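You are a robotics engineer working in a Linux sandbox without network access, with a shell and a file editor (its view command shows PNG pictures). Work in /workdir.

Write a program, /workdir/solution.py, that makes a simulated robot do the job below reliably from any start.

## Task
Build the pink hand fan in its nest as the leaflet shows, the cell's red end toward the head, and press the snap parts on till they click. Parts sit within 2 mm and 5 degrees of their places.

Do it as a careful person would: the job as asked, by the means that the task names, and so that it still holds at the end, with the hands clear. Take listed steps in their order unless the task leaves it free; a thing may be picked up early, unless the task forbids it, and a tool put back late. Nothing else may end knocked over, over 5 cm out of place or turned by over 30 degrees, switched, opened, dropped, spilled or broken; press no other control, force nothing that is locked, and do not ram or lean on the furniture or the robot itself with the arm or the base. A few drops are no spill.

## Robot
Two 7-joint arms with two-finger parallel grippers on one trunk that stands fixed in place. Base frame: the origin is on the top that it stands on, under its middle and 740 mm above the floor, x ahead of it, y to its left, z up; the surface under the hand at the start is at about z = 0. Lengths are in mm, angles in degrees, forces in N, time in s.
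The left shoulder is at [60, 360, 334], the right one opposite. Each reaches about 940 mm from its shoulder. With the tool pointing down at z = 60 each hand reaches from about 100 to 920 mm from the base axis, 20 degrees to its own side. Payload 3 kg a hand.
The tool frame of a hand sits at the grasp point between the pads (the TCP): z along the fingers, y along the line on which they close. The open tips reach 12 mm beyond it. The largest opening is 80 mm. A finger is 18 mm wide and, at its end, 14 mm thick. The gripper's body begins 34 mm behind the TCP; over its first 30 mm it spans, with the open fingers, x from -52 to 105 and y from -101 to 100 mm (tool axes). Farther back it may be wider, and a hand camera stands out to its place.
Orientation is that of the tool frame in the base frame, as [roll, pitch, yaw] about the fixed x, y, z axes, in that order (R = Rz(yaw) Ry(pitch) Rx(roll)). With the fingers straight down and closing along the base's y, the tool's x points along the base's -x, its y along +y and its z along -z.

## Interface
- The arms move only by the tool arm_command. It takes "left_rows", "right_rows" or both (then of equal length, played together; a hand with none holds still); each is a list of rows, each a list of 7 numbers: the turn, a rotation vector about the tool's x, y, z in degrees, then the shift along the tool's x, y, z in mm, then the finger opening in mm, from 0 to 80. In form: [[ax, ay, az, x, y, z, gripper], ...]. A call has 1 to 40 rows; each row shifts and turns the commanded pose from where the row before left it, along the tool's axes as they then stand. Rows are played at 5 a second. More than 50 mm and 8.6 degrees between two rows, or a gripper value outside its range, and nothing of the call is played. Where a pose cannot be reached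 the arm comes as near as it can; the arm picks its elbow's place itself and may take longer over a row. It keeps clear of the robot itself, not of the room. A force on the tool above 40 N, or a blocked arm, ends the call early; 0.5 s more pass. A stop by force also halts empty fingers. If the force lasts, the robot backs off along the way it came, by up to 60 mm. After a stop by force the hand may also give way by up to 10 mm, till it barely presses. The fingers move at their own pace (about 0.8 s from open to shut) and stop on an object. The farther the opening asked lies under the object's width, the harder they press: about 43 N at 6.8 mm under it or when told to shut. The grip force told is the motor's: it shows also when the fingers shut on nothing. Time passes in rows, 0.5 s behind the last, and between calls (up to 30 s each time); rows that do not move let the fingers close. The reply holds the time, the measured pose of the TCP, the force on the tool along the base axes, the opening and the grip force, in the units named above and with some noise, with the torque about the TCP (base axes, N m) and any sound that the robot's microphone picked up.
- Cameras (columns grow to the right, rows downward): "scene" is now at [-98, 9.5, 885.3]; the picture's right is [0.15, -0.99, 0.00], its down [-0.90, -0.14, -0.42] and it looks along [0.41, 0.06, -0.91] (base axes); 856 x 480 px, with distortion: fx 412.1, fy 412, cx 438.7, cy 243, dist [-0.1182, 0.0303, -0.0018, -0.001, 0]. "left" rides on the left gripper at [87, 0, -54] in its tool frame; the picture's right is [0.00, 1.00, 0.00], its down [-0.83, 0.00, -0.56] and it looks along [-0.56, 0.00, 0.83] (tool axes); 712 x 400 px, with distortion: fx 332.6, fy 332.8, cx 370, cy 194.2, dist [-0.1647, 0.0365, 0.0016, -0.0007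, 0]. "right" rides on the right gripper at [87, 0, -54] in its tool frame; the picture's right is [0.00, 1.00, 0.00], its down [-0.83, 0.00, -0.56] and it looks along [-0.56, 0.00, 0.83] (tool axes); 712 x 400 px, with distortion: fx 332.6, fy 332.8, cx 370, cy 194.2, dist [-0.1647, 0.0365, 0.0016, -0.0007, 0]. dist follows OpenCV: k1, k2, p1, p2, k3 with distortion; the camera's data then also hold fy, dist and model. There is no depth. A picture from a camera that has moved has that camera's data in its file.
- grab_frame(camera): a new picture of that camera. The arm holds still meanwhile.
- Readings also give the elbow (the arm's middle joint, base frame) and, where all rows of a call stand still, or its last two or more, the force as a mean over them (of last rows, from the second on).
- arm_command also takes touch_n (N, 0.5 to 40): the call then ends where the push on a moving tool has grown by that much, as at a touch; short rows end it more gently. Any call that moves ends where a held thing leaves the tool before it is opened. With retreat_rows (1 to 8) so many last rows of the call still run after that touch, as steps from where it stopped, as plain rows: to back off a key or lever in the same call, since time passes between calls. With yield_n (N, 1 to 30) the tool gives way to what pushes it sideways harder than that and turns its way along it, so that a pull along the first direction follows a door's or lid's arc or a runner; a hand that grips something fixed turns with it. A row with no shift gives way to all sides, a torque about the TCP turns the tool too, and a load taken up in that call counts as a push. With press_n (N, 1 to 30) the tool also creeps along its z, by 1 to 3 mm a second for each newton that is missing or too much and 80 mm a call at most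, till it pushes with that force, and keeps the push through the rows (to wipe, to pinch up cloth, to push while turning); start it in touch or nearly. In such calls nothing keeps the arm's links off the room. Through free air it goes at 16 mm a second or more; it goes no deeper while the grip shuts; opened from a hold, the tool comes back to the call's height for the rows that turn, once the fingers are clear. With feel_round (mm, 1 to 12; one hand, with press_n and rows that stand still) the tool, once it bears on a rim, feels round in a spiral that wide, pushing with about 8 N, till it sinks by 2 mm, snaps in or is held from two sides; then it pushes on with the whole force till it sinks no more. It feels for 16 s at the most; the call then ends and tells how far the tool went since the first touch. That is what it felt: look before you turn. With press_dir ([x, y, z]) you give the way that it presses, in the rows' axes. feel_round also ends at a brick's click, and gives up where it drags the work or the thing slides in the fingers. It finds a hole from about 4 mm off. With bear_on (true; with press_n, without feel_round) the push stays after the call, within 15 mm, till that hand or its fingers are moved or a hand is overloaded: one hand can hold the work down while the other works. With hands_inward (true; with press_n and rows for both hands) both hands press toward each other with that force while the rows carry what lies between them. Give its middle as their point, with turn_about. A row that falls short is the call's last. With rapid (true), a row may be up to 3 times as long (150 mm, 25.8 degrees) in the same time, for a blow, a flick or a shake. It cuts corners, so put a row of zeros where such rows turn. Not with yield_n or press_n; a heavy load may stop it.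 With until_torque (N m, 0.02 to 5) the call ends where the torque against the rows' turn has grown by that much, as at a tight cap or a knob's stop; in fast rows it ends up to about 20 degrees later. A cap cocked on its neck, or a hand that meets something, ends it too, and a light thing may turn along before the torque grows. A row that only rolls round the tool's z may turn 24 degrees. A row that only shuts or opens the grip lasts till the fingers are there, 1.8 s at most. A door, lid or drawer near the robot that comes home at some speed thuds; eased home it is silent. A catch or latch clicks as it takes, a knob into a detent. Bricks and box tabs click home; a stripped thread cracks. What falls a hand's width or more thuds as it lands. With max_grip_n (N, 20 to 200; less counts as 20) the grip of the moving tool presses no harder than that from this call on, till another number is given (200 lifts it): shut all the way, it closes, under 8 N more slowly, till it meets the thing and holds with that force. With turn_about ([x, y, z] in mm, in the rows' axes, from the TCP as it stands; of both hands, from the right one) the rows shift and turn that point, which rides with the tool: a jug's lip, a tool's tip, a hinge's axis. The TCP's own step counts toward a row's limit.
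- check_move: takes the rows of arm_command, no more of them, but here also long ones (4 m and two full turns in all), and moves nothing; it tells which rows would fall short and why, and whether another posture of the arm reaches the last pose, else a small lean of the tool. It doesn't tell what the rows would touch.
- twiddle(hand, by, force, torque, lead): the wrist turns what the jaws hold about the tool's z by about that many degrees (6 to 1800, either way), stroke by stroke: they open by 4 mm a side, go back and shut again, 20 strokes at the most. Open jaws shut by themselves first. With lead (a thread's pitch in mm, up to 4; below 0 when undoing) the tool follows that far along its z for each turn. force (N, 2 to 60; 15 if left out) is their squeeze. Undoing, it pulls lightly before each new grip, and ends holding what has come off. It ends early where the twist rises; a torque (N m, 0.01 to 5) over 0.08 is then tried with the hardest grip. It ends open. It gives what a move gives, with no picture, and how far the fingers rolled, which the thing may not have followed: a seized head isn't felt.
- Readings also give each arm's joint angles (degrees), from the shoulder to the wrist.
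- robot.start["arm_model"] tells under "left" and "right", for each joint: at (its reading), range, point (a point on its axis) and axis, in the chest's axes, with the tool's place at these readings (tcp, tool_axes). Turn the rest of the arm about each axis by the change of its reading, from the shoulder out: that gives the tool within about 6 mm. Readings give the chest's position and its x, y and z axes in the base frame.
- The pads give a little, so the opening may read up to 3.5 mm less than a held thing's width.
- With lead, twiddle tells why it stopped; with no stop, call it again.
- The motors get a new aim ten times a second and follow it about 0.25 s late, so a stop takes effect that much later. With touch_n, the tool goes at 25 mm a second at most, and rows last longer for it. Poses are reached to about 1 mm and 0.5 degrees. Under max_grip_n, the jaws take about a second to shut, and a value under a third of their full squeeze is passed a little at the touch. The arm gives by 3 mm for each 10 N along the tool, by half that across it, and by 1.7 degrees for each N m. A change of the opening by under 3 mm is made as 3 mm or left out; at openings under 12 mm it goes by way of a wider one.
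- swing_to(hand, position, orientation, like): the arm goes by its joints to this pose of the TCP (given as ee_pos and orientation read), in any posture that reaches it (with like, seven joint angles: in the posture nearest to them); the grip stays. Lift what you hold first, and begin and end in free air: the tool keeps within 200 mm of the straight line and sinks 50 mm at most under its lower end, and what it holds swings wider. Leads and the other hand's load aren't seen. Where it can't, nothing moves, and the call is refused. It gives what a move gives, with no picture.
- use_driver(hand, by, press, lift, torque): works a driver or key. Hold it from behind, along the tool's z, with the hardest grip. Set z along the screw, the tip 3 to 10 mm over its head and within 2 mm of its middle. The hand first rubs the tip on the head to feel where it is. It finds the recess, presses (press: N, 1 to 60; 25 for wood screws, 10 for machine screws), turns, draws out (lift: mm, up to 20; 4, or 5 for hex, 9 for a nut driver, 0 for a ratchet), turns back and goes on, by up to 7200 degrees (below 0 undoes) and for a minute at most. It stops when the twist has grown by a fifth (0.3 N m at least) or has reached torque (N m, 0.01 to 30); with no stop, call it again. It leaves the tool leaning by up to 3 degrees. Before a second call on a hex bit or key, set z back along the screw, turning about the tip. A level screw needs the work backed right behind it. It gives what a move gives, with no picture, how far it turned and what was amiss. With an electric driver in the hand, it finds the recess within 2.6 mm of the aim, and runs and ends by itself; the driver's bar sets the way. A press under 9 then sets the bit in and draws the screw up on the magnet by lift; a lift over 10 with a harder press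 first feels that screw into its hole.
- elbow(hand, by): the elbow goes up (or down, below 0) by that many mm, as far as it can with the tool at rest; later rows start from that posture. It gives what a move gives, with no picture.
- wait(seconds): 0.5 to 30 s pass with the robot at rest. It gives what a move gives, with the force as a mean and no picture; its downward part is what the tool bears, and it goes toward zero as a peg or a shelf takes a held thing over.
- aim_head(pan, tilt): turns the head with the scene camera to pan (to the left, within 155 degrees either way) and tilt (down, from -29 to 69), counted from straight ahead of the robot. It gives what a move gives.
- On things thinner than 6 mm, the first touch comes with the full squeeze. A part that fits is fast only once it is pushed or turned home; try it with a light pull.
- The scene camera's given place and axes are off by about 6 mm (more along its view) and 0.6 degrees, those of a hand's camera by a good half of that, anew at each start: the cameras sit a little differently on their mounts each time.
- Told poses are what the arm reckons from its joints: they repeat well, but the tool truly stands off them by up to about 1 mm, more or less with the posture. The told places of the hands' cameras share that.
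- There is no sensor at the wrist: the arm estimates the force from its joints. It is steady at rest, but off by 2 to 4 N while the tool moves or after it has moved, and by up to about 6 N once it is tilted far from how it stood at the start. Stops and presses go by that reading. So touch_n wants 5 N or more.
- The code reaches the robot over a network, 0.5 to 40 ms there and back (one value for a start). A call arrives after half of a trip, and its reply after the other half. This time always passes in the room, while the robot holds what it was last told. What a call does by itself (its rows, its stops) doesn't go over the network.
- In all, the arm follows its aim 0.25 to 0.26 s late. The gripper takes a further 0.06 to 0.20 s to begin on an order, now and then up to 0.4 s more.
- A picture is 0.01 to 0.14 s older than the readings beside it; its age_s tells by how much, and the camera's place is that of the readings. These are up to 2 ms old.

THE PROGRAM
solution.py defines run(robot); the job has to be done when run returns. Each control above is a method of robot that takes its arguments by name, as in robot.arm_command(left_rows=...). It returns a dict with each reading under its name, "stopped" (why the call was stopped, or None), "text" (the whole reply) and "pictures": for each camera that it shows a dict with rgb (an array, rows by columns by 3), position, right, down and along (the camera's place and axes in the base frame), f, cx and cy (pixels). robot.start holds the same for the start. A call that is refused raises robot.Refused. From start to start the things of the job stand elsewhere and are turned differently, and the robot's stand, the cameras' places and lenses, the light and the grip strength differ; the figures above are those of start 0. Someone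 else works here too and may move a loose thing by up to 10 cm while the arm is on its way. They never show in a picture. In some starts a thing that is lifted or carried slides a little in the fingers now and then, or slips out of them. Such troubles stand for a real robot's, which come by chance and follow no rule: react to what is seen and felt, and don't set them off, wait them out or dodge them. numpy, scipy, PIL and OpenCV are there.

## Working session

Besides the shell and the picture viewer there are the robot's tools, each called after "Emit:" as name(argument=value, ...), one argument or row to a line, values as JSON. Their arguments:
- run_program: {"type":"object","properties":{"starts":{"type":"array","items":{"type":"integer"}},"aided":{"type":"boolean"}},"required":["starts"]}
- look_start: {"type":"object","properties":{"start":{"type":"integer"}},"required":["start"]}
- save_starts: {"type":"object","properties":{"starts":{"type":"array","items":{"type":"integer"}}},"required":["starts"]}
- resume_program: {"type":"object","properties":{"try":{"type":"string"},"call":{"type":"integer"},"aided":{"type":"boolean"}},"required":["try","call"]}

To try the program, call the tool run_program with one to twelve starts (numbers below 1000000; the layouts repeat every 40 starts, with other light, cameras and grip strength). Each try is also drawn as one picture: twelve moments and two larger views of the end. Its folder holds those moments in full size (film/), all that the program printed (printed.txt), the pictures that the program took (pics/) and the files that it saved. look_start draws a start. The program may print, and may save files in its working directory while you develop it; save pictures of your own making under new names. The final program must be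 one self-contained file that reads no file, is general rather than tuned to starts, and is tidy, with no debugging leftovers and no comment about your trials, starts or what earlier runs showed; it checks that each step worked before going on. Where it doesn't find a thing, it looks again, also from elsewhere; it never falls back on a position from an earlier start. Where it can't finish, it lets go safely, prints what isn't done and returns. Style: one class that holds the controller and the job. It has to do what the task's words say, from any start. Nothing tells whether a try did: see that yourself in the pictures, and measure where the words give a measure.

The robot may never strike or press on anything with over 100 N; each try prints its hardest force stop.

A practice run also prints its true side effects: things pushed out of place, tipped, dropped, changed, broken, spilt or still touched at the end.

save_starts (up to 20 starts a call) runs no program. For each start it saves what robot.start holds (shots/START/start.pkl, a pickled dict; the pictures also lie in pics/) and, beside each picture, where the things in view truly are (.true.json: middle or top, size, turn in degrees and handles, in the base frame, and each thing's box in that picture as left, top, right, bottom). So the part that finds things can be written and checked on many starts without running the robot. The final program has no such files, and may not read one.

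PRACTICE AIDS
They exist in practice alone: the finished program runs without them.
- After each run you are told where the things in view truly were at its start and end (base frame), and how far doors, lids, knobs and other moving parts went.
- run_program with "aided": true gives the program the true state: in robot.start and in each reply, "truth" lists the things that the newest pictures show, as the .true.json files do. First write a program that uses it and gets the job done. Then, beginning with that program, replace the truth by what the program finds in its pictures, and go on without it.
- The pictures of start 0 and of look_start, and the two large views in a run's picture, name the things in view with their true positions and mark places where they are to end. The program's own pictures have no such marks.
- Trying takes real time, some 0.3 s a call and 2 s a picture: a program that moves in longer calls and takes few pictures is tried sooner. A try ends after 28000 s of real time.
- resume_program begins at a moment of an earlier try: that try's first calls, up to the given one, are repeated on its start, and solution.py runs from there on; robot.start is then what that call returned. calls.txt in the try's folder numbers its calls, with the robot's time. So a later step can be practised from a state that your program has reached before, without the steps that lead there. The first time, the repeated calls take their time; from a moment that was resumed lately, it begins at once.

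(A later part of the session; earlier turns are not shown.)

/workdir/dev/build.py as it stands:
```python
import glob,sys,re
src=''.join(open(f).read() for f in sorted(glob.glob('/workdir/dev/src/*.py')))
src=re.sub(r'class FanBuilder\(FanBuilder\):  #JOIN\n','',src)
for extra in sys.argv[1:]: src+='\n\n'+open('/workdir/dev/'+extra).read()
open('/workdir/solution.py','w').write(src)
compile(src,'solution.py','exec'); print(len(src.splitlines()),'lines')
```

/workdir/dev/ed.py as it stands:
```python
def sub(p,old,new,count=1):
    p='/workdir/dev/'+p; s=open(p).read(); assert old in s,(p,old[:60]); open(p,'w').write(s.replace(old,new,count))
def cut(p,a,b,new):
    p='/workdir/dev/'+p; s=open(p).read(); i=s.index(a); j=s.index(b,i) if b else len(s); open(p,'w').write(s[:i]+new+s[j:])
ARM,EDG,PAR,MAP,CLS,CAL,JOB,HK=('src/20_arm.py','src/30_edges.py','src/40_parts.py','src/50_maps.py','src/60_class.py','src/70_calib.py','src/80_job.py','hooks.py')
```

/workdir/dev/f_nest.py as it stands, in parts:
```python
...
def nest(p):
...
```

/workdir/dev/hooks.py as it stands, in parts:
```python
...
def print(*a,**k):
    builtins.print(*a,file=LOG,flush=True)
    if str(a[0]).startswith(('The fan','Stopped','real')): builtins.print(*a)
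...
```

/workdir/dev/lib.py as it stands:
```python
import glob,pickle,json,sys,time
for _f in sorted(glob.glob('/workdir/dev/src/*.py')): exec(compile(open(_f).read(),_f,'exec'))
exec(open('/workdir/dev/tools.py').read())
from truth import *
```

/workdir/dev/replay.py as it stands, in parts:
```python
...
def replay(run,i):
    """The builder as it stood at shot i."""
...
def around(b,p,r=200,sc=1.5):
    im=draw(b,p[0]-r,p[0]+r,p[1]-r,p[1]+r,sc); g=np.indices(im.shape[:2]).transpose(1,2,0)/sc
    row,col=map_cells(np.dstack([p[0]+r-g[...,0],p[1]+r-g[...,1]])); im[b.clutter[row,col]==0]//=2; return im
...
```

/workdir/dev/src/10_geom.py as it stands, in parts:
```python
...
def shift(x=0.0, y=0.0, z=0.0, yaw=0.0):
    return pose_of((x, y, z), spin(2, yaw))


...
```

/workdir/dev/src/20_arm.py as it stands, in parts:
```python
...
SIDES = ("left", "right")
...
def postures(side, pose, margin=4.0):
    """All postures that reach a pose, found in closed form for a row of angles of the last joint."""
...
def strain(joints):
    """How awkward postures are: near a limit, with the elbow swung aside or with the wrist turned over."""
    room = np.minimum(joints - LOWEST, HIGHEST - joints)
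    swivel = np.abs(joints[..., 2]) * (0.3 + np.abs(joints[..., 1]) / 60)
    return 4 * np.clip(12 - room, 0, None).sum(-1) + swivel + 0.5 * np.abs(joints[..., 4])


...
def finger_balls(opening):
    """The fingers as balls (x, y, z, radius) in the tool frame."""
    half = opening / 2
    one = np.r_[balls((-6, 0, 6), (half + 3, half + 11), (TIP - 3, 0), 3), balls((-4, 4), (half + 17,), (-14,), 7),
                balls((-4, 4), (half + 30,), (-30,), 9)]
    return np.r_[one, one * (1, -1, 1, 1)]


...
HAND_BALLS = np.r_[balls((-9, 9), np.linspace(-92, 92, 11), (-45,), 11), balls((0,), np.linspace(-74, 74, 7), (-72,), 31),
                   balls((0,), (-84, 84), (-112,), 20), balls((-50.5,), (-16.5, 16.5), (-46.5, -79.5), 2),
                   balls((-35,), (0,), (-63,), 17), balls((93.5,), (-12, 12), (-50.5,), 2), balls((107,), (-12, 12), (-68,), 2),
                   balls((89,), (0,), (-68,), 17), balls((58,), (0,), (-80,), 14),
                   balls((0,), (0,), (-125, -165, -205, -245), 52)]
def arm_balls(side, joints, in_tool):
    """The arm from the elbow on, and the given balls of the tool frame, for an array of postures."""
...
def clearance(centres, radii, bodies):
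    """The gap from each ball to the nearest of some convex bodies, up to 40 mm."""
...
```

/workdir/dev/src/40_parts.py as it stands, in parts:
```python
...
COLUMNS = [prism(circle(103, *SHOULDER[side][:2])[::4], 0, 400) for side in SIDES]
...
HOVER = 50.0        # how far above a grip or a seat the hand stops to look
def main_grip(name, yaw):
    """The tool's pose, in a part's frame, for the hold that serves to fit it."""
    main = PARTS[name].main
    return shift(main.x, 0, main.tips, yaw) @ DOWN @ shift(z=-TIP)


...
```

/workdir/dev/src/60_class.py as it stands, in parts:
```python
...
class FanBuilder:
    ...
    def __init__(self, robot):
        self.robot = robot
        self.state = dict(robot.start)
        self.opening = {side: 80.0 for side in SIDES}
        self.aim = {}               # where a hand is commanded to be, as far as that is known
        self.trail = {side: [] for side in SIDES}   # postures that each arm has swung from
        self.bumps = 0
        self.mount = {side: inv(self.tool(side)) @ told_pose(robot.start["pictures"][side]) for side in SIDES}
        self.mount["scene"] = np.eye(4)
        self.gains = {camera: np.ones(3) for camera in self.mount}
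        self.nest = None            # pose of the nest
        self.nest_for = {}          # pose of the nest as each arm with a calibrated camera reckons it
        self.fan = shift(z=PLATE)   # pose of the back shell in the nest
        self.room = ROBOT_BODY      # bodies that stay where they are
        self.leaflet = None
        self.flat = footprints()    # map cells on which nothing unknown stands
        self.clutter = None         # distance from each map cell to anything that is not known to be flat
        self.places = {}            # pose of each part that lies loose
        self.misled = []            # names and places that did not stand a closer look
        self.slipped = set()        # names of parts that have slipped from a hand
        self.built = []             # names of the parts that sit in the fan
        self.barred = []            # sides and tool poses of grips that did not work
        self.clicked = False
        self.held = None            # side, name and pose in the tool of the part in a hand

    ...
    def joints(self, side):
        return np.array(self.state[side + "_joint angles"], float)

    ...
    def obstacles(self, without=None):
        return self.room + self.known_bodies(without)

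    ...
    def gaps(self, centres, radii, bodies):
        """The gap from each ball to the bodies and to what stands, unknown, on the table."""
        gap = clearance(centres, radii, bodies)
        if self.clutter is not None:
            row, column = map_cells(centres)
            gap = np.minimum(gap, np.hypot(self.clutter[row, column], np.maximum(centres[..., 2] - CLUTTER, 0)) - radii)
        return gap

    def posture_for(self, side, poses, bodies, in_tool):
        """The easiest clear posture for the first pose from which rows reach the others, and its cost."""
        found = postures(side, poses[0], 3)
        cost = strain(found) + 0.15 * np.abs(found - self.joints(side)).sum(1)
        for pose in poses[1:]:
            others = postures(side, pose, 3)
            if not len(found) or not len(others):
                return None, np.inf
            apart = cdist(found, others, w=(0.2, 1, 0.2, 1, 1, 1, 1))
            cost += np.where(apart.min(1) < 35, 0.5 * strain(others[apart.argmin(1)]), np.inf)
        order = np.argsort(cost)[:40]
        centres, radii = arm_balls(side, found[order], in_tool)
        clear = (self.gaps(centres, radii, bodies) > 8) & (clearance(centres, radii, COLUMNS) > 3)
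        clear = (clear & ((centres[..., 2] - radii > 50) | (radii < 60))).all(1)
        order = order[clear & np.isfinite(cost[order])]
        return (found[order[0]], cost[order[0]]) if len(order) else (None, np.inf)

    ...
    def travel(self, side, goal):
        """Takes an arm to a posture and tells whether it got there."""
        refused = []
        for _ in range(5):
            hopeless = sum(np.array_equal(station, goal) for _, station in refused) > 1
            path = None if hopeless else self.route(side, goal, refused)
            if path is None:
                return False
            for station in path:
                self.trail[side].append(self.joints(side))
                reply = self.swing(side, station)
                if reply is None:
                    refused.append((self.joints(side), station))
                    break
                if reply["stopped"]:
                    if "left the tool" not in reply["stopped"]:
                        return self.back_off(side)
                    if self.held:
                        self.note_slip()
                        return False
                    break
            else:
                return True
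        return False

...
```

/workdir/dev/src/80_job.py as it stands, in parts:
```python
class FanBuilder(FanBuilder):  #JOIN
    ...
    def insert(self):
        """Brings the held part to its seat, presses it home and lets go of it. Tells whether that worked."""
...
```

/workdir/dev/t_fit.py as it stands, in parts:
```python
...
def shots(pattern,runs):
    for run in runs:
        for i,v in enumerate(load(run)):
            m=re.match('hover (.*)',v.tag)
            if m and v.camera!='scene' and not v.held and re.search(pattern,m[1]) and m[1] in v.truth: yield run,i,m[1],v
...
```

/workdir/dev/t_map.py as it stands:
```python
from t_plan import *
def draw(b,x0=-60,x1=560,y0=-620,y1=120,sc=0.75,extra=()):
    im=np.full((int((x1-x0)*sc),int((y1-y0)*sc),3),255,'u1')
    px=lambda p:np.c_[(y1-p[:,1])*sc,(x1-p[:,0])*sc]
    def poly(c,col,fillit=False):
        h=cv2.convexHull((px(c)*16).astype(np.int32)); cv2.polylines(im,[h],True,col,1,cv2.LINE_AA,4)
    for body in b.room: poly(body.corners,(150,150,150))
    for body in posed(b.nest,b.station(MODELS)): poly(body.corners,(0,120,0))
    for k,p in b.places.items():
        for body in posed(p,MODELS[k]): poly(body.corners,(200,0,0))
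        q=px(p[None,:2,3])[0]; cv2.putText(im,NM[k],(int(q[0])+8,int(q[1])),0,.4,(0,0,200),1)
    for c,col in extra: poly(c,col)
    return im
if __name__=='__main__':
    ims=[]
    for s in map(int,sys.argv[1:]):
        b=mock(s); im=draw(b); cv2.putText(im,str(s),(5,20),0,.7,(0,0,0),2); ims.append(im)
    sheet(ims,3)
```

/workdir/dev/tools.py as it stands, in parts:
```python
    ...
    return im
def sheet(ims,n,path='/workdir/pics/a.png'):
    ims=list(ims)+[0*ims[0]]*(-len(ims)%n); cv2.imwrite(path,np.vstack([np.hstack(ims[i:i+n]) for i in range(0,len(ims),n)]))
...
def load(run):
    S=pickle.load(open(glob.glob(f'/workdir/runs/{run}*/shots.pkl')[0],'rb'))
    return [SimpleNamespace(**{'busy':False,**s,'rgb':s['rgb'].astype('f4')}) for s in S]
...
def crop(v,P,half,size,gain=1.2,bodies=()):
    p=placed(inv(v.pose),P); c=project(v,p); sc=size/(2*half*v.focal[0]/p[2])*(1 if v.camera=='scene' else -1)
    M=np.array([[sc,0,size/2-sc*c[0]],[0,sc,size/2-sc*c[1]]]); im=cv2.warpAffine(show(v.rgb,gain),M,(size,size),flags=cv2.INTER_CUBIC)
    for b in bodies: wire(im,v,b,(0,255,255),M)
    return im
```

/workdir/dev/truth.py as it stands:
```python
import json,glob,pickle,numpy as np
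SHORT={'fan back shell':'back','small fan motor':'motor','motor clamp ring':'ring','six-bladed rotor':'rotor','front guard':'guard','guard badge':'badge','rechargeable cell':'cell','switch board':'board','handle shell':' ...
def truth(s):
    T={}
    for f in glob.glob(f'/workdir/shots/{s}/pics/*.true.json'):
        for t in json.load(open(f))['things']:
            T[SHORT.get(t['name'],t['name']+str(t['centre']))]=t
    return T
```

```bash
cd /workdir/dev; cat t_plan.py | head -50; cat replay.py | head -60
```

```text
import sys; sys.path.insert(0,'/workdir/dev')
from lib import *
N=pickle.load(open('/workdir/dev/nests.pkl','rb'))
def mock(s):
    d=pickle.load(open(f'/workdir/shots/{s}/start.pkl','rb')); b=FanBuilder(SimpleNamespace(start=d)); T=truth(s)
    n,plate=N[s]; b.gains['scene']=200/plate; v=b.view_of('scene',d['pictures']['scene'])
    b.nest=shift(*n[:2,3],0,yaw_of(n)); b.find_room(v)
    for side in SIDES:
        b.state[side+'_joint angles']=PARKED
        if norm((placed(b.nest,(-60,0,0))-SHOULDER[side])[:2])<780 or ALL: b.nest_for[side]=b.nest
    for k,t in T.items():
        if 'unfinished' in k: b.room=b.room+[prism(oblong(-73,73,-26,26),0,68,pose=shift(*t['centre'][:2],0,t['yaw']+90))]
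    for k in NM:
        if NM[k] in T:
            t=T[NM[k]]; b.places[k]=shift(*t['centre'][:2],(t['centre'][2]-9 if k=='cell' else t['foot_top_z'][0]) if k in('cell','switch board') and t['foot_top_z'][0]>=3 else 0,t['yaw']+90)@shift(-CX.get(k,0))
    return b
ALL=False
if __name__=='__main__':
  for s in map(int,sys.argv[1:]):
    b=mock(s); o=[]; t=time.time()
    for k in ['cell','switch board']:
        if k in b.places and b.places[k][2,3]>2:
            g=b.choose_grip(k,False); o.append(f'[{NM[k]} up:'+('NONE' if g is None else f'{g.side[0]}{g.cost:.0f}')+']'); del b.places[k]
    for k in PARTS:
        if k in b.places:
            g=b.choose_grip(k,True); del b.places[k]
            if g is None: o.append(NM[k]+':NONE')
            elif not g.direct or g.cost>250 : o.append(f'{NM[k]}:{g.side[0]}{"" if g.direct else "A"}{g.cost:.0f},t{tilt_of(g.tool@DOWN):.0f}{"D" if g.drawn is not None else ""}'+(',ends' if g.width==65 else ''))
        b.built.append(k)
    print(s,''.join(x[0] for x in b.nest_for),' '.join(o),round(time.time()-t),flush=True)
from t_map import *
def replay(run,i):
    """The builder as it stood at shot i."""
    S=load(run); s=int(run.split('start')[1])%40; d=pickle.load(open(f'/workdir/shots/{s}/start.pkl','rb')); b=FanBuilder(SimpleNamespace(start=d))
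    i%=len(S); v=S[i]
    for side in SIDES: b.state[side+'_joint angles']=PARKED; b.nest_for[side]=v.nest
    if hasattr(v,'flat'):
        b.room=v.room; b.leaflet=v.leaflet; b.nest_for=v.nest_for; b.flat=np.unpackbits(v.flat)[:np.prod(MAP_SHAPE)].reshape(MAP_SHAPE)>0; b.nest=v.nest; b.places=dict(v.places); b.built=list(v.built); b.fan=v.fan
        unknown=cv2.morphologyEx((~b.flat).astype(np.uint8),cv2.MORPH_OPEN,np.ones((5,5))); b.clutter=CELL*cv2.distanceTransform(1-unknown,cv2.DIST_L2,5)
        return b,S
    for k,u in enumerate(S[:i+1]):
        if u.tag=='nest' or u.held: continue
        w=S[min(k+1,i)]; b.nest=w.nest; b.places=dict(w.places); b.built=list(w.built); b.fan=w.fan
        if u.camera=='scene': b.find_room(u); b.flat=footprints()
        b.carve(u)
    b.places=dict(v.places); b.built=list(v.built); b.fan=v.fan
    return b,S
def around(b,p,r=200,sc=1.5):
    im=draw(b,p[0]-r,p[0]+r,p[1]-r,p[1]+r,sc); g=np.indices(im.shape[:2]).transpose(1,2,0)/sc
    row,col=map_cells(np.dstack([p[0]+r-g[...,0],p[1]+r-g[...,1]])); im[b.clutter[row,col]==0]//=2; return im
def why(b,name,n=8):
    G=list(b.plain_grips(name))+list(b.leaning_grips(name)); print(len(G),'grips')
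    for g in sorted(G,key=lambda g:g.odd)[:n]:
        hand=np.r_[HAND_BALLS,finger_balls(g.width+9)]; P=placed(g.tool,hand[:,:3]); gap=b.gaps(P,hand[:,3],b.obstacles(name)); t=P[:,2]-hand[:,3]+10*(hand[:,2]>-20)
        print(round(g.odd),g.width,g.tool[:3,3],g.tool[:3,2],round(gap.min(),1),hand[gap.argmin()],round(t.min(),1),[round(min(999,b.posture_for(side,[g.tool@shift(z=-HOVER),g.tool],b.obstacles(),hand)[1])) for side in SIDES])
```

```bash
cd /workdir/dev; cat > /tmp/t.py <<'EOF'
import sys; sys.path.insert(0,'/workdir/dev')
from replay import *
b,S=replay('032_start216',-1)
print([ (v.tag,v.camera) for v in S][:14]); print(b.nest_for.keys(), b.nest[:3,3])
p=b.places['rotor']; print(p[:3,3])
for yaw in (0,60,120,180):
  tool=p@main_grip('rotor',yaw); hand=np.r_[HAND_BALLS,finger_balls(40)]
  for side in SIDES:
    f=postures(side,tool@shift(z=-HOVER),3)
    if not len(f): print(side,'none'); continue
    c=strain(f); o=np.argsort(c)[:3]
    C,R=arm_balls(side,f[o],hand); g=b.gaps(C,R,b.obstacles()); col=clearance(C,R,COLUMNS)
    print(yaw,side,f[o[0]].round(),c[o[0]].round(),g[0].min().round(),g[0].argmin(),C[0,g[0].argmin()].round(),col[0].min().round(), len(postures(side,tool,3)), b.posture_for(side,[tool@shift(z=-HOVER),tool],b.obstacles(),hand))
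sc=[v for v in S if v.camera=='scene'][-1]
im=around(b,p[:3,3],260,1.2); im2=crop(sc,p[:3,3],260,im.shape[0])
cv2.imwrite('/workdir/pics/a.png',np.hstack([im,im2]))
EOF
python /tmp/t.py; head -12 ../runs/032_start216/log.txt | cut -c1-200
```

```text
[('nest', 'left'), ('nest', 'left'), ('nest', 'left'), ('nest', 'left'), ('nest', 'left'), ('nest', 'right'), ('nest', 'right'), ('nest', 'right'), ('nest', 'right'), ('nest', 'right'), ('scene', 'scene'), ('hover cell', 'right'), ('hover switch board', 'right'), ('hover back shell', 'right')]
dict_keys(['left', 'right']) [414.06 -69.92   0.  ]
[ 361.82 -415.27   -0.  ]
left none
0 right [ 57.   3. -61. 171.  21.   8. -79.] 68.0 38.0 3 [ 217. -364.  462.] -3.0 179 (array([-104.5 ,   22.15,   75.58,  165.37,  -68.61,   23.09,  -17.  ]), np.float64(203.4666937780944))
left none
60 right [  57.    3.  -61.  171.   21.    8. -139.] 68.0 38.0 3 [ 217. -364.  462.] -3.0 161 (array([-104.5 ,   22.15,   75.58,  165.37,  -68.61,   23.09,  -77.  ]), np.float64(212.46669377809388))
left none
120 right [ -78.    3.   61.  171.  -22.    8. -169.] 69.0 29.0 3 [ 208. -413.  462.] -3.0 157 (array([  14.1 ,   20.73,  -31.69,  142.25, -150.93,  -22.5 ,  -37.  ]), np.float64(216.10696049939025))
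left none
180 right [ 57.   3. -61. 171.  21.   8. 101.] 68.0 38.0 3 [ 217. -364.  462.] -3.0 168 (array([ 83.25,  21.27, -75.31, 165.5 ,  67.65,  22.29,  69.  ]), np.float64(215.73129943866553))
calib left [ 82.12   2.41 -51.86 -26.86 -26.81  86.92] [413.55 -70.37   0.08] [0.97 1.   1.11] 24.0
calib right [ 86.97  -2.71 -51.78 -27.   -26.59  87.01] [414.06 -69.92  -0.15] [1.   1.   1.07] 50.5
survey 38 shell(422,50) guard(436,252) rotor(360,-414) badge(486,-322) shell(192,202) rest(288,-236) ring(92,-184) motor(310,-334) button(182,-90) cell(428,-222) board(200,-10)
--- move aside cell {'only_if_askew': True}
 grip cell ('right', 44, 'aside', 33, -35, 0, '', '', '', [22, 10, -1, 157, 1, 13, 55]) 0.1
 fit cell [ 423.71 -216.94    0.  ] -37 tilt 0 0.89 98
 grip cell ('right', 3, 'aside', 33, -37, 0, '', '', '', [19, 10, 2, 157, -1, 13, 59]) 0.1
 handy? switch board [200. -10.] -140 ('right', 125, np.True_)
--- move aside switch board {'only_if_askew': True}
 grip switch board ('right', 89, 'aside', 21, 40, 0, '', '', '', [90, 10, -19, 159, 16, 12, 17]) 0.1
 fit switch board [197.65  -9.94  -0.  ] -141 tilt 0 0.96 73
 grip switch board ('right', 40, 'aside', 21, 39, 0, '', '', '', [89, 10, -17, 159, 14, 12, 19]) 0.1
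```

View /workdir/pics/a.png

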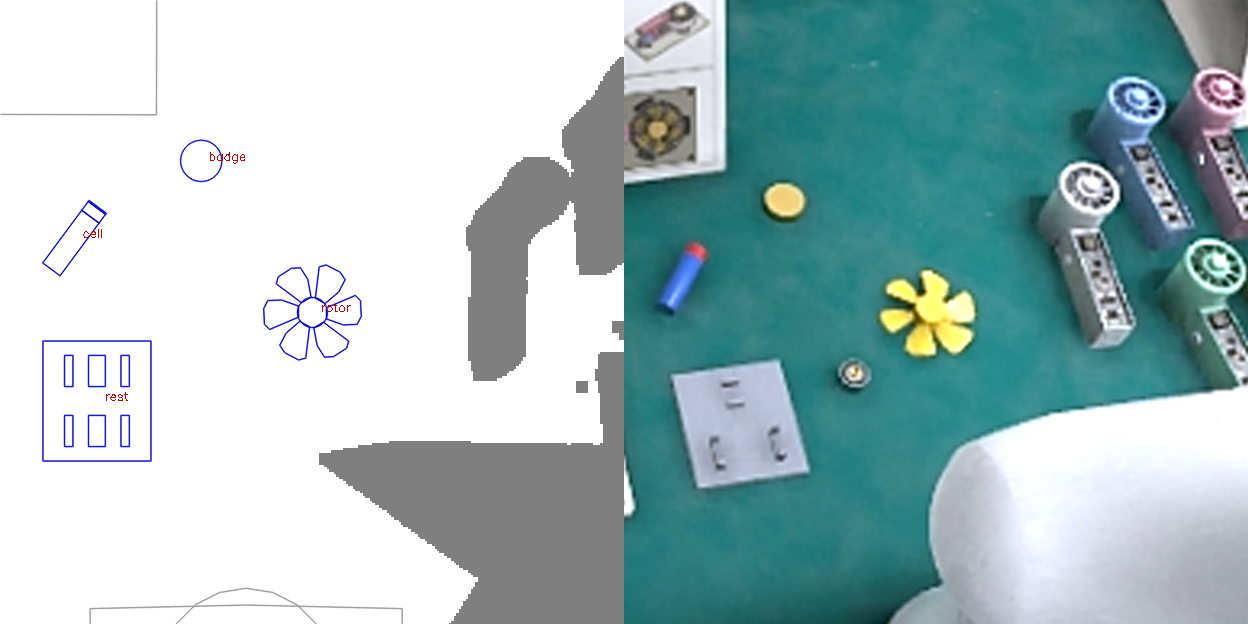

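```bash
cd /workdir/dev; cat > /tmp/t.py <<'EOF'
import sys,re; sys.path.insert(0,'/workdir/dev')
from lib import *
ref=[]; 
for f in sorted(glob.glob('/workdir/runs/0[23]*/log.txt')):
    for m in re.finditer(r'REFUSED swing_to (\w+) \[([^\]]*)\] \[([^\]]*)\] \[([^\]]*)\]',open(f).read()):
        a=np.array(eval(m[3])); q=np.array(eval(m[4]))
        if len(a)==7: ref.append((f.split('/')[3],m[1],a,q,norm((q-a)[:6])))
seen=set()
for r in ref:
    if r[4]<22 and (r[0],tuple(r[3][:6]//6)) not in seen: seen.add((r[0],tuple(r[3][:6]//6))); print(*r[:4],round(r[4]))
print(len(ref))
ok=[]
for f in sorted(glob.glob('/workdir/runs/0[23]*/shots.pkl')):
    try: S=pickle.load(open(f,'rb'))
    except Exception: continue
    for s in S:
        if 'joints' in s and s['camera'] in SIDES: ok.append((s['camera'],s['joints'][s['camera']]))
pickle.dump((ref,ok),open('/workdir/dev/post.pkl','wb'))
Q=np.array([q for _,q in ok]); print(len(Q))
m=(Q[:,3]>160)&(np.abs(Q[:,4])>25); print(np.unique(Q[m][:,:6].round().astype(int)//2*2,axis=0))
EOF
python /tmp/t.py
```

```text
022_start52 left [ 93  23 -14 136 -28   4  48] [103  30 -19 133 -30  -3  53] 15
022_start52 left [101  28 -19 135 -26  -6  44] [106  33 -23 135 -24 -15  39] 12
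022_start52 left [ 93  26 -20 138 -22  -7  40] [109  33 -27 137 -27 -16  43] 21
022_start52 left [ 90  25 -10 138 -23  -7  37] [ 79  29   3 136 -14 -10  29] 20
022_start52 left [101  31 -19 136 -20 -15  37] [113  38 -30 135 -22 -23  41] 20
022_start52 left [100  24 -19 138 -21 -10  36] [106  31 -25 137 -22 -16  38] 13
022_start52 left [100  24 -19 138 -21 -10  36] [ 91  32  -9 137 -18 -19  35] 18
022_start52 left [ 95  19 -14 140 -22  -6  35] [ 94  31 -13 138 -21 -20  39] 19
025_start108 left [ 64  36  14 134 -19 -20  -8] [ 79  31   2 136 -12 -16   3] 22
025_start119 left [ 53  24  33 131 -43  25  15] [ 52  35  35 129 -50  17  15] 16
025_start119 left [ 59  28  26 132 -48  11  17] [ 66  31  18 134 -52  -4  19] 19
025_start119 left [ 78  31   4 137 -47 -18  16] [ 68  33  14 137 -45 -14   5] 15
025_start119 left [ 58  31  25 134 -44   0   5] [ 57  35  24 137 -43 -11  -5] 12
025_start119 left [ 58  31  25 134 -44   0   5] [ 68  31  14 136 -45  -9  10] 18
026_start126 left [ 61  28  16 133 -15  -3  -8] [ 64  33  17 135 -14 -13 -13] 12
026_start126 left [ 69  29  13 137 -12 -11  -6] [ 76  31   6 136 -17 -14   2] 12
026_start126 left [ 71  30  10 135 -12 -10  -5] [ 82  32  -1 135 -22 -16  11] 20
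026_start137 left [ 97  30 -18 137 -29 -13  38] [105  34 -22 134 -40 -18  43] 16
026_start137 left [ 98  24 -16 138 -31 -10  35] [ 88  32  -6 134 -36 -17  23] 19
026_start137 left [ 86  27  -5 134 -24  -4  21] [ 88  30  -4 132 -42  -5  39] 19
026_start137 left [ 87  28  -4 134 -30  -5  27] [ 78  31   5 134 -29  -9  13] 14
026_start137 left [ 77  30   4 134 -28  -9  11] [ 68  33  13 135 -29 -14  -1] 14
026_start159 left [ 53  24  33 131 -43  25  15] [ 52  35  36 129 -50  17  15] 16
027_start124 left [ 46  29  28  91 -18  65 -43] [ 53  37  28  90 -20  58 -49] 13
027_start141 left [-79  11  50 167 -40  12  39] [-90  14  59 166 -52  15  45] 19
027_start141 left [-85  12  55 166 -45  14  40] [-98  16  65 165 -57  18  47] 21
027_start141 left [-85  12  55 166 -45  14  40] [-93  15  61 165 -54  16  46] 14
027_start141 left [-85  12  55 166 -45  14  40] [-87  13  56 166 -47  14  19] 3
027_start141 left [-87  12  56 166 -46  14 -12] [-94  15  62 165 -55  16 -71] 13
027_start141 left [-87  12  56 166 -46  14 -12] [-91  14  59 166 -51  15 -41] 7
027_start148 left [ 64  36  14 134 -20 -20  -7] [ 79  32   2 136 -12 -16   3] 22
027_start152 right [-79  13  58 159 -50  23  -7] [-93  17  70 164 -59  19  -7] 22
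027_start152 right [-92  17  69 163 -60  21 -56] [-93  18  70 163 -60  20 -71] 2
027_start152 right [-88  13  66 164 -52  17 -16] [-90  15  67 164 -54  18   3] 4
027_start152 right [-90  15  68 164 -56  18 -59] [ -99   24   73  163  -68   25 -201] 20
027_start152 right [-90  15  68 164 -56  18 -59] [ -95   19   70  163  -62   22 -130] 10
027_start152 right [-90  15  68 164 -56  18 -59] [ -96   21   72  163  -63   22 -167] 12
027_start152 right [-88  14  66 164 -50  17 -42] [-91  15  68 164 -54  18  15] 6
027_start152 right [-87  13  65 165 -48  16  -3] [-90  15  67 165 -53  17  35] 7
032_start216 right [-89  12  65 163 -59  29   1] [-96  16  71 164 -61  29   1] 10
032_start216 right [-92  14  68 163 -61  31   2] [-104   22   76  165  -69   23    3] 20
032_start216 right [-92  14  68 163 -61  31   2] [-98  18  72 164 -65  27  -8] 10
032_start216 right [-89  12  65 163 -59  29 -17] [-97  17  70 164 -64  26 -27] 12
032_start216 right [-89  12  65 163 -59  29 -17] [-96  15  71 164 -60  28 -23] 10
032_start216 right [-86  11  62 163 -56  28  -1] [-90  14  66 164 -59  27 -10] 7
032_start216 right [-86  11  62 163 -56  28  -1] [-99  16  73 164 -60  26   9] 18
032_start216 right [-86  11  62 163 -57  28 -18] [-100   17   74  164  -61   27  -39] 20
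032_start216 right [-82  10  60 164 -54  27  -2] [-88  13  64 164 -58  26 -16] 9
032_start216 right [-84  11  60 164 -56  25 -35] [-97  16  71 165 -59  24 -59] 18
032_start216 right [-80  10  57 164 -53  24 -38] [-89  12  65 165 -53  24 -55] 12
032_start216 right [-77   8  54 164 -52  26 -22] [-91  15  65 165 -60  25 -59] 21
032_start216 right [-83  11  59 165 -53  24 -53] [-94  17  67 165 -61  23 -85] 17
032_start216 right [-77  10  54 165 -52  23 -43] [-91  16  65 165 -60  23 -90] 20
032_start216 right [-77  10  54 165 -52  23 -43] [-84  13  59 165 -56  23 -66] 10
032_start216 right [-82  12  58 165 -55  24 -54] [-84  13  60 165 -57  24 -66] 4
032_start216 right [-76  10  53 165 -52  24 -43] [ -90   16   64  165  -60   23 -100] 20
032_start216 right [-78  11  55 166 -51  21 -24] [-82  12  58 165 -53  21 -43] 6
478
3477
[[-124    8   34  160 -142   -4]
 [-108  -22   72  168   50   26]
 [ -88  -88   72  168   72   90]
 [ -88  -88   74  168   72   90]
 [ -80    6   48  166  150  -10]
 [ -80   16   32  160  152  -20]
 [ -78    8   48  166  140  -12]
 [ -72    8   38  164  148  -10]
 [ -52   14   56  162  130  -16]
 [ -50   18    2  162 -142    0]
 [ -46    8   96  166  -28   16]
 [ -44    8   94  166  -32   16]
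 [ -44   14   12  160  150  -22]
 [ -42    4   22  164  -50   18]
 [ -42   12   82  160  -36   22]
 [ -40    6   48  166  150  -10]
 [ -40   10   46  162  140  -14]
 [ -36    8   86  164  -32   16]
 [ -36   10   54  164  136  -12]
 [ -36   10   86  164  -34   18]
 [ -36   16   78  162  -48   20]
 [ -34   10   40  160  148  -14]
 [ -34   10   40  162  146  -12]
 [ -34   12   76  162  -46   18]
 [ -30   10   44  164  146  -12]
 [ -30   10   46  162  142  -12]
 [ -30   14   76  162  -46   18]
 [ -28   10   74  162  -38   18]
 [ -28   12   10  164  -48    2]
 [ -28   12   74  162  -42   18]
 [ -28   14   76  162  -46   18]
 [ -26    4   -6  162  -60   10]
 [ -26   16   -4  164  146    2]
 [ -24   18   -4  164  140    2]
 [ -22    2   10  166  -48   16]
 [ -20  -84  -74  164  -74   88]
 [ -20   14   20  162  128   -6]
 [ -18    2  -10  164   26   44]
 [ -18   14   76  160  -44   22]
 [  -4   16  -58  160   52   16]
 [  -2    4   -4  164  -54   32]
 [   2    4   -6  164  -52   32]
 [   2    6  -48  166 -150  -10]
 [   4    6  -48  166 -150  -10]
 [   4    6   -4  160  -28   22]
 [   4    8  -46  164 -148  -12]
 [   4    8    0  160  -58    8]
 [   6    4   -4  162  -28   20]
 [   6    8   -2  160  -58    8]
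 [   6   18    0  160  128   -2]
 [   8    4   -6  162  -26   20]
 [  12   18    0  162  134    0]
 [  12   18    4  162   38   -4]
 [  18   16   -4  164  146    2]
 [  22  -34  -30  170  -26   42]
 [  22   18   -6  164  144    2]
 [  22   18   -2  162  136    0]
 [  38   18  -80  170   26   44]
 [  54   18  -70  166   68   18]
 [  54   20  -72  166   70   20]
 [  68  -66   66  168   62   70]
 [  76   16  -70  164   58   18]
 [  86   16  -70  164   58   18]
 [  92  -22  -44  164  -28   32]
 [  94  -22  -46  166  -30   34]
 [  94  -22  -44  164  -28   32]
 [  96  -20  -46  164  -28   32]
 [  96   18  -70  166   66   18]
 [  96   18  -68  166   66   18]
 [ 108   22  -82  168   70   24]
 [ 120   -8  -72  168  -26   14]
 [ 124  -10  -78  168  -36   16]
 [ 126   -8  -76  168  -26   14]
 [ 132   -8  -82  166  -30   16]
 [ 134   -8  -84  166  -30   16]
 [ 134   -8  -82  166  -26   16]
 [ 136   -8  -86  166  -30   16]
 [ 136   -8  -84  166  -26   16]]
```

```bash
cd /workdir/dev; cat > /tmp/e.py <<'EOF'
from ed import *
sub(CLS,'''        self.bumps = 0
''','''        self.shunned = {side: [] for side in SIDES}  # postures that the controller would not swing to
        self.bumps = 0
''')
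sub(CLS,'''        for pose in poses[1:]:
            others = postures(side, pose, 3)
''','''        for posture in self.shunned[side]:
            cost += 150 * (norm((found - posture)[:, :6], axis=1) < 20)
        for pose in poses[1:]:
            others = postures(side, pose, 3)
''')
sub(CLS,'''                    refused.append((self.joints(side), station))
''','''                    refused.append((self.joints(side), station))
                    self.shunned[side].append(station)
''')
EOF
PYTHONPATH=. python /tmp/e.py; cat > /tmp/t.py <<'EOF'
import sys; sys.path.insert(0,'/workdir/dev')
from lib import *
S=load('032_start211'); ims=[]
for v in S[-8:]:
    t=v.truth['push button']; print(v.tag,v.camera,t)
    ims.append(crop(v,np.array(t['centre']),22,300))
sheet(ims,4)
EOF
python /tmp/t.py; cat src/30_edges.py
```

```text
hover push button right {'name': 'push button', 'centre': [485.0, -213.0, 5.0], 'size': [15.0, 15.0, 9.0], 'yaw': -158.0, 'tilt': 0, 'foot_top_z': [0.0, 9.0]}
gripped push button right {'name': 'push button', 'centre': [485.0, -213.0, 5.0], 'size': [15.0, 15.0, 9.0], 'yaw': -158.0, 'tilt': 0, 'foot_top_z': [0.0, 9.0]}
hover push button right {'name': 'push button', 'centre': [497.0, -159.0, 7.0], 'size': [15.0, 15.0, 9.0], 'yaw': -84.0, 'tilt': 90, 'foot_top_z': [-3.0, 18.0]}
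hover push button right {'name': 'push button', 'centre': [497.0, -159.0, 7.0], 'size': [15.0, 15.0, 9.0], 'yaw': -84.0, 'tilt': 90, 'foot_top_z': [-3.0, 18.0]}
hover push button right {'name': 'push button', 'centre': [507.0, -158.0, 7.0], 'size': [15.0, 15.0, 9.0], 'yaw': -96.0, 'tilt': 89, 'foot_top_z': [-3.0, 18.0]}
hover push button right {'name': 'push button', 'centre': [507.0, -158.0, 7.0], 'size': [15.0, 15.0, 9.0], 'yaw': -96.0, 'tilt': 89, 'foot_top_z': [-3.0, 18.0]}
hover push button right {'name': 'push button', 'centre': [507.0, -158.0, 7.0], 'size': [15.0, 15.0, 9.0], 'yaw': -96.0, 'tilt': 89, 'foot_top_z': [-3.0, 18.0]}
hover push button right {'name': 'push button', 'centre': [507.0, -158.0, 7.0], 'size': [15.0, 15.0, 9.0], 'yaw': -96.0, 'tilt': 89, 'foot_top_z': [-3.0, 18.0]}

# ---------------------------------------------------------------- edge models

# Weights of red, green and blue under which a thing stands out from what lies round it.
TINTS = {"pink": (1, -1, 0), "light": (0.4, 0.3, 0.3), "dark": (-0.3, -0.4, -0.3), "yellow": (0.6, 0.4, -1),
         "blue": (-0.3, -0.7, 1), "red": (1, -0.7, -0.3), "green": (0.5, 0.6, -1.2), "black": (0.5, -1, 0),
         "pale": (1, 0, 0)}


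def prism(outline, bottom, top, tint=None, shown="top bottom sides", pose=np.eye(4)):
    """A convex body with points on its edges, each with the edge's direction and its two face normals.

    shown names the edges to look for. "crease" adds the top rim where both of its faces are in view;
    "face" is the top rim where only the top face is.
    """
    up, edges = np.array([0, 0, 1.0]), []
    steps = np.c_[np.roll(outline, -1, 0) - outline, np.zeros(len(outline))]
    normals = np.cross(unit(steps), up)
    for i, (corner, step) in enumerate(zip(np.c_[outline, np.zeros(len(outline))], steps)):
        count = max(1, round(norm(step) / min(5, 1 + norm(step) / 8)))
        for point in corner + step * (np.arange(count)[:, None] + 0.5) / count:
            if "top" in shown or "face" in shown:
                edges.append([point + top * up, unit(step), normals[i], up])
            if "bottom" in shown:
                edges.append([point + bottom * up, unit(step), normals[i], -up])
        if "sides" in shown:
            count = int(np.clip((top - bottom) / 3, 1, 16))
            edges += [[corner + up * (bottom + (top - bottom) * (k + 0.5) / count), up, normals[i], normals[i - 1]]
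                      for k in range(count)]
    edges = np.array(edges).reshape(-1, 4, 3)
    corners = np.array([[*corner, z] for z in (bottom, top) for corner in outline])
    body = SimpleNamespace(edges=edges, corners=corners, planes=hull_planes(corners), tint=tint,
                           crease=("crease" in shown) & (edges[:, 3, 2] == 1), face="face" in shown)
    return posed(pose, [body])[0]


def hull_planes(corners):
    return np.unique(ConvexHull(corners).equations.round(5), axis=0)


def solid(corners):
    """A convex body without edges to look for."""
    return SimpleNamespace(edges=np.zeros((0, 4, 3)), corners=corners, planes=hull_planes(corners), tint=None)


def posed(pose, model):
    """The bodies of a model, moved by a pose."""
    moved = []
    for body in model:
        body = SimpleNamespace(**vars(body))
        body.corners, body.planes, body.edges = placed(pose, body.corners), body.planes @ inv(pose), body.edges @ pose[:3, :3].T
        body.edges[:, 0] += pose[:3, 3]
        moved.append(body)
    return moved


def entry(planes, rays):
    """Where rays from the origin enter a convex body, in their own lengths; infinite where they miss it."""
    slope = rays @ planes[:, :3].T
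    depth = -planes[:, 3] / np.where(np.abs(slope) < 1e-9, 1e-9, slope)
    first, last = np.where(slope < 0, depth, 0).max(1), np.where(slope >= 0, depth, np.inf).min(1)
    return np.where(first < last, first, np.inf)


def finger_bodies(opening):
    """The fingers, a little enlarged, in the tool frame."""
    profile = ((10.5, -1.5, 13.5), (10.5, 16, 13.5), (10.5, -1.5, -12), (14, 42, -40), (14, 8, -40))
    return [solid(np.array([[side * x, sign * (opening / 2 + y), z] for side in (1, -1) for x, y, z in profile]))
            for sign in (1, -1)]


def told_pose(picture):
    axes = np.transpose([picture["right"], picture["down"], picture["along"]])
    return pose_of(picture["position"], Rotation.from_matrix(axes).as_matrix())


def project(view, points):
    """Pixels of points that are given in the camera's frame."""
    x, y = points[..., 0] / points[..., 2], points[..., 1] / points[..., 2]
    k1, k2, p1, p2 = view.dist[:4]
    r2 = x * x + y * y
    radial = 1 + k1 * r2 + k2 * r2 * r2
    bent = [x * radial + 2 * p1 * x * y + p2 * (r2 + 2 * x * x), y * radial + 2 * p2 * x * y + p1 * (r2 + 2 * y * y)]
    return np.stack(bent, -1) * view.focal + view.centre


def in_sight(view, points, border=4):
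    """Which points, given in the camera's frame, fall into the picture."""
    ahead = points[..., 2] > 0.5 * norm(points, axis=-1)
    pixels = project(view, np.where(ahead[..., None], points, (0, 0, 1)))
    return ahead & (pixels > border).all(-1) & (pixels < np.array(view.rgb.shape[1::-1]) - 1 - border).all(-1)


def visible_edges(view, model):
    """Points, directions, outward normals and tints of the edges that a model in the camera's frame shows."""
    found = []
    for body in (body for body in model if body.tint):
        point, along, first, second = body.edges.transpose(1, 0, 2)
        sees_first, sees_second = (first * point).sum(1) < 0, (second * point).sum(1) < 0
        crease = body.crease & sees_first & sees_second
        keep = ((sees_first != sees_second) | crease) & (sees_second | (not body.face)) & in_sight(view, point)
        point, along, crease = point[keep], along[keep], crease[keep]
        outward = unit(np.cross(point, along))
        outward *= np.sign((outward * (first[keep] + second[keep] * ~crease[:, None])).sum(1))[:, None]
        keep = np.ones(len(point), bool)
        for other in model + view.covers:
            if other is not body and len(point):
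                outside = entry(other.planes, point + 0.8 * outward)
                keep &= np.minimum(outside, entry(other.planes, point - 0.8 * outward)) > 1 - 2 / norm(point, axis=1)
                if other.tint == body.tint and not other.face:
                    keep &= crease | np.isinf(outside)
        tints = np.where(crease[:, None], TINTS["light"], TINTS[body.tint])
        found.append(np.stack([point, along, outward, tints], 1)[keep])
    return np.concatenate(found).transpose(1, 0, 2)


def find_edges(view, model, pose, reach):
    """Looks across each edge of a model, up to reach pixels either way, for the step that the picture shows."""
    point, along, outward, tints = visible_edges(view, posed(pose, model))
    pixel = project(view, point)
    tangent = unit(project(view, point + 0.1 * along) - pixel)
    normal = tangent[:, ::-1] * (1, -1)
    normal *= np.sign(((project(view, point + 0.1 * outward) - pixel) * normal).sum(1))[:, None]
    offsets = np.arange(-reach - 2, reach + 2.1, 0.5)
    line = pixel[:, None] + normal[:, None] * offsets[:, None]
    profile = np.zeros(line.shape[:2] + (3,))
    for aside in (-1.5, 0, 1.5) if len(point) else ():
        spots = (line + aside * tangent[:, None]).astype(np.float32)
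        profile += cv2.remap(view.rgb, spots, None, cv2.INTER_LINEAR, borderMode=cv2.BORDER_REPLICATE) / 3
    fall = -2 * gaussian_filter1d(profile, 1.6, order=1, axis=1)
    drop = (fall * tints[:, None]).sum(2)
    peak = (drop[:, 1:-1] >= drop[:, :-2]) & (drop[:, 1:-1] >= drop[:, 2:])
    merit = np.where(peak, drop[:, 1:-1] * np.exp(-0.5 * (offsets[1:-1] / reach) ** 2), 0)
    best = merit.argmax(1) + 1
    before, top, after = (drop[np.arange(len(best)), best + k] for k in (-1, 0, 1))
    offset = offsets[best] + 0.25 * np.clip((before - after) / np.minimum(before - 2 * top + after, -1e-6), -1, 1)
    weight = np.clip(top / 6, 0, 1) * (top > 1.5) * (merit.max(1) > 0)
    return placed(inv(pose), point), pixel + normal * offset[:, None], normal, weight


def fit_edges(views, model, poses_for, spread, reaches):
    """Fits the numbers, each expected within its spread of 0, from which poses_for gives the model in each camera.

    Returns them with the share of the model's visible edge points that the pictures bear out, and their count.
    """
    spread, numbers = np.asarray(spread, float), np.zeros(len(spread))

    def misses(values):
        return np.concatenate([((project(view, placed(pose, point)) - pixel) * normal).sum(1) for view, pose,
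                               (point, pixel, normal, _) in zip(views, poses_for(values * spread), edges)])

    for reach in reaches:
        edges = [find_edges(view, model, pose, reach) for view, pose in zip(views, poses_for(numbers * spread))]
        strength, miss = np.concatenate([edge[3] for edge in edges]), misses(numbers)
        slopes = np.array([(misses(numbers + step) - miss) / 1e-3 for step in 1e-3 * np.eye(len(spread))]).T
        change = np.zeros(len(spread))
        for scale in reach * np.array([1, 0.5, 0.25, 0.17, 0.17, 0.17]):
            weighted = slopes.T * strength ** 2 / (scale ** 2 + (miss + slopes @ change) ** 2)
            change = -np.linalg.solve(weighted @ slopes + np.eye(len(spread)), weighted @ miss + numbers)
        numbers = numbers + change
    agree = (np.abs(misses(numbers)) < 0.8) & (strength > 0.3)
    return numbers * spread, agree.sum() / max(len(agree), 1), agree.sum()


def fit_pose(views, model, pose, spread, reaches=(8, 5, 3, 2.5)):
    """Refines the pose of a model; spread is its doubt along and about the model's x, y and z."""
    cameras = [inv(view.pose) @ pose for view in views]
    six, share, count = fit_edges(views, model, lambda six: [camera @ nudge(six) for camera in cameras], spread, reaches)
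    return SimpleNamespace(pose=pose @ nudge(six), share=share, count=count)



def edge_field(view):
    """For each pixel the direction of its edge as a doubled angle, so that it reads the same on any background."""
    smooth = cv2.GaussianBlur(view.rgb, (0, 0), 0.9)
    across, down = cv2.Sobel(smooth, -1, 1, 0) / 8, cv2.Sobel(smooth, -1, 0, 1) / 8
    field = np.dstack([(across ** 2 - down ** 2).sum(2), 2 * (across * down).sum(2)])
    return field / ((across ** 2 + down ** 2).sum(2, keepdims=True) + 25)


def follow(before, after, model, moves):
    """How well each of some moves takes the edges of a model, given in the camera's frame, from one view to another."""
    first, second = edge_field(before), edge_field(after)
    rows, columns = np.nonzero(norm(first, axis=2) > 0.4)
    pixels = (np.c_[columns, rows] - before.centre) / before.focal
    rays = np.c_[cv2.undistortPoints(pixels[:, None], np.eye(3), np.asarray(before.dist, float))[:, 0], np.ones(len(rows))]
    depth = np.min([entry(body.planes - (0, 0, 0, 0.9), rays) for body in model], 0)
    depth[np.min([entry(body.planes, rays) for body in before.covers], 0) < depth + 3] = np.inf
    keep = np.flatnonzero(np.isfinite(depth))
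    keep = keep[::1 + len(keep) // 1200]
    points, wanted = rays[keep] * depth[keep, None], first[rows[keep], columns[keep]]
    pixels = project(after, np.array([placed(move, points) for move in moves])).astype(np.float32)
    return (cv2.remap(second, pixels, None, cv2.INTER_LINEAR) * wanted).sum((1, 2)) / (wanted ** 2).sum()
```

View /workdir/pics/a.png

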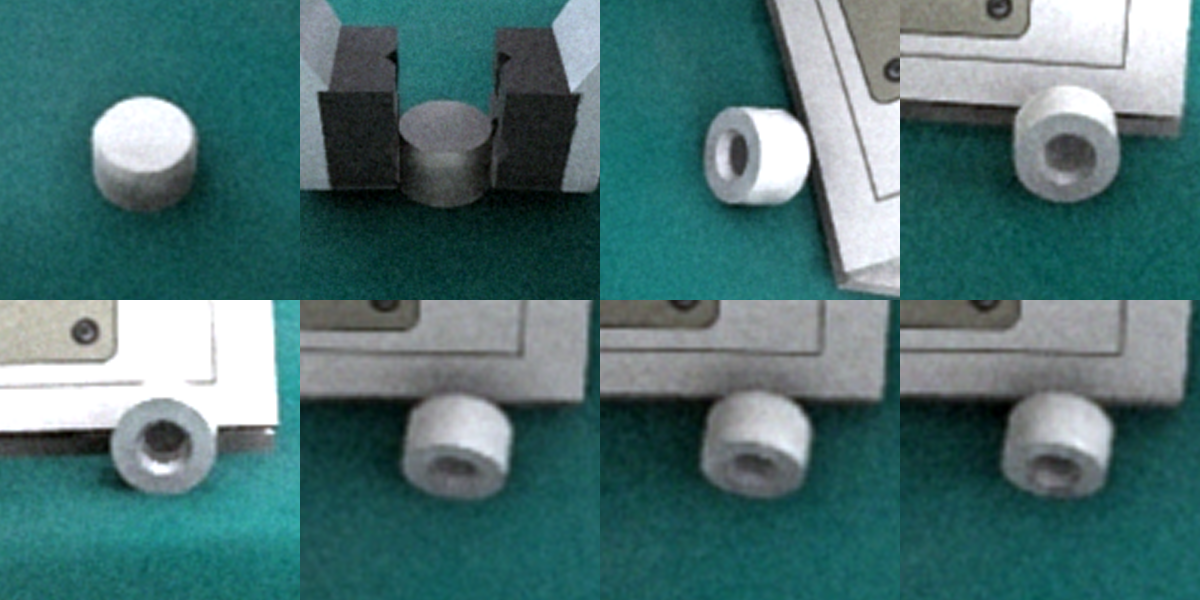

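```bash
cd /workdir; python dev/build.py hooks.py
```

```text
1720 lines
```

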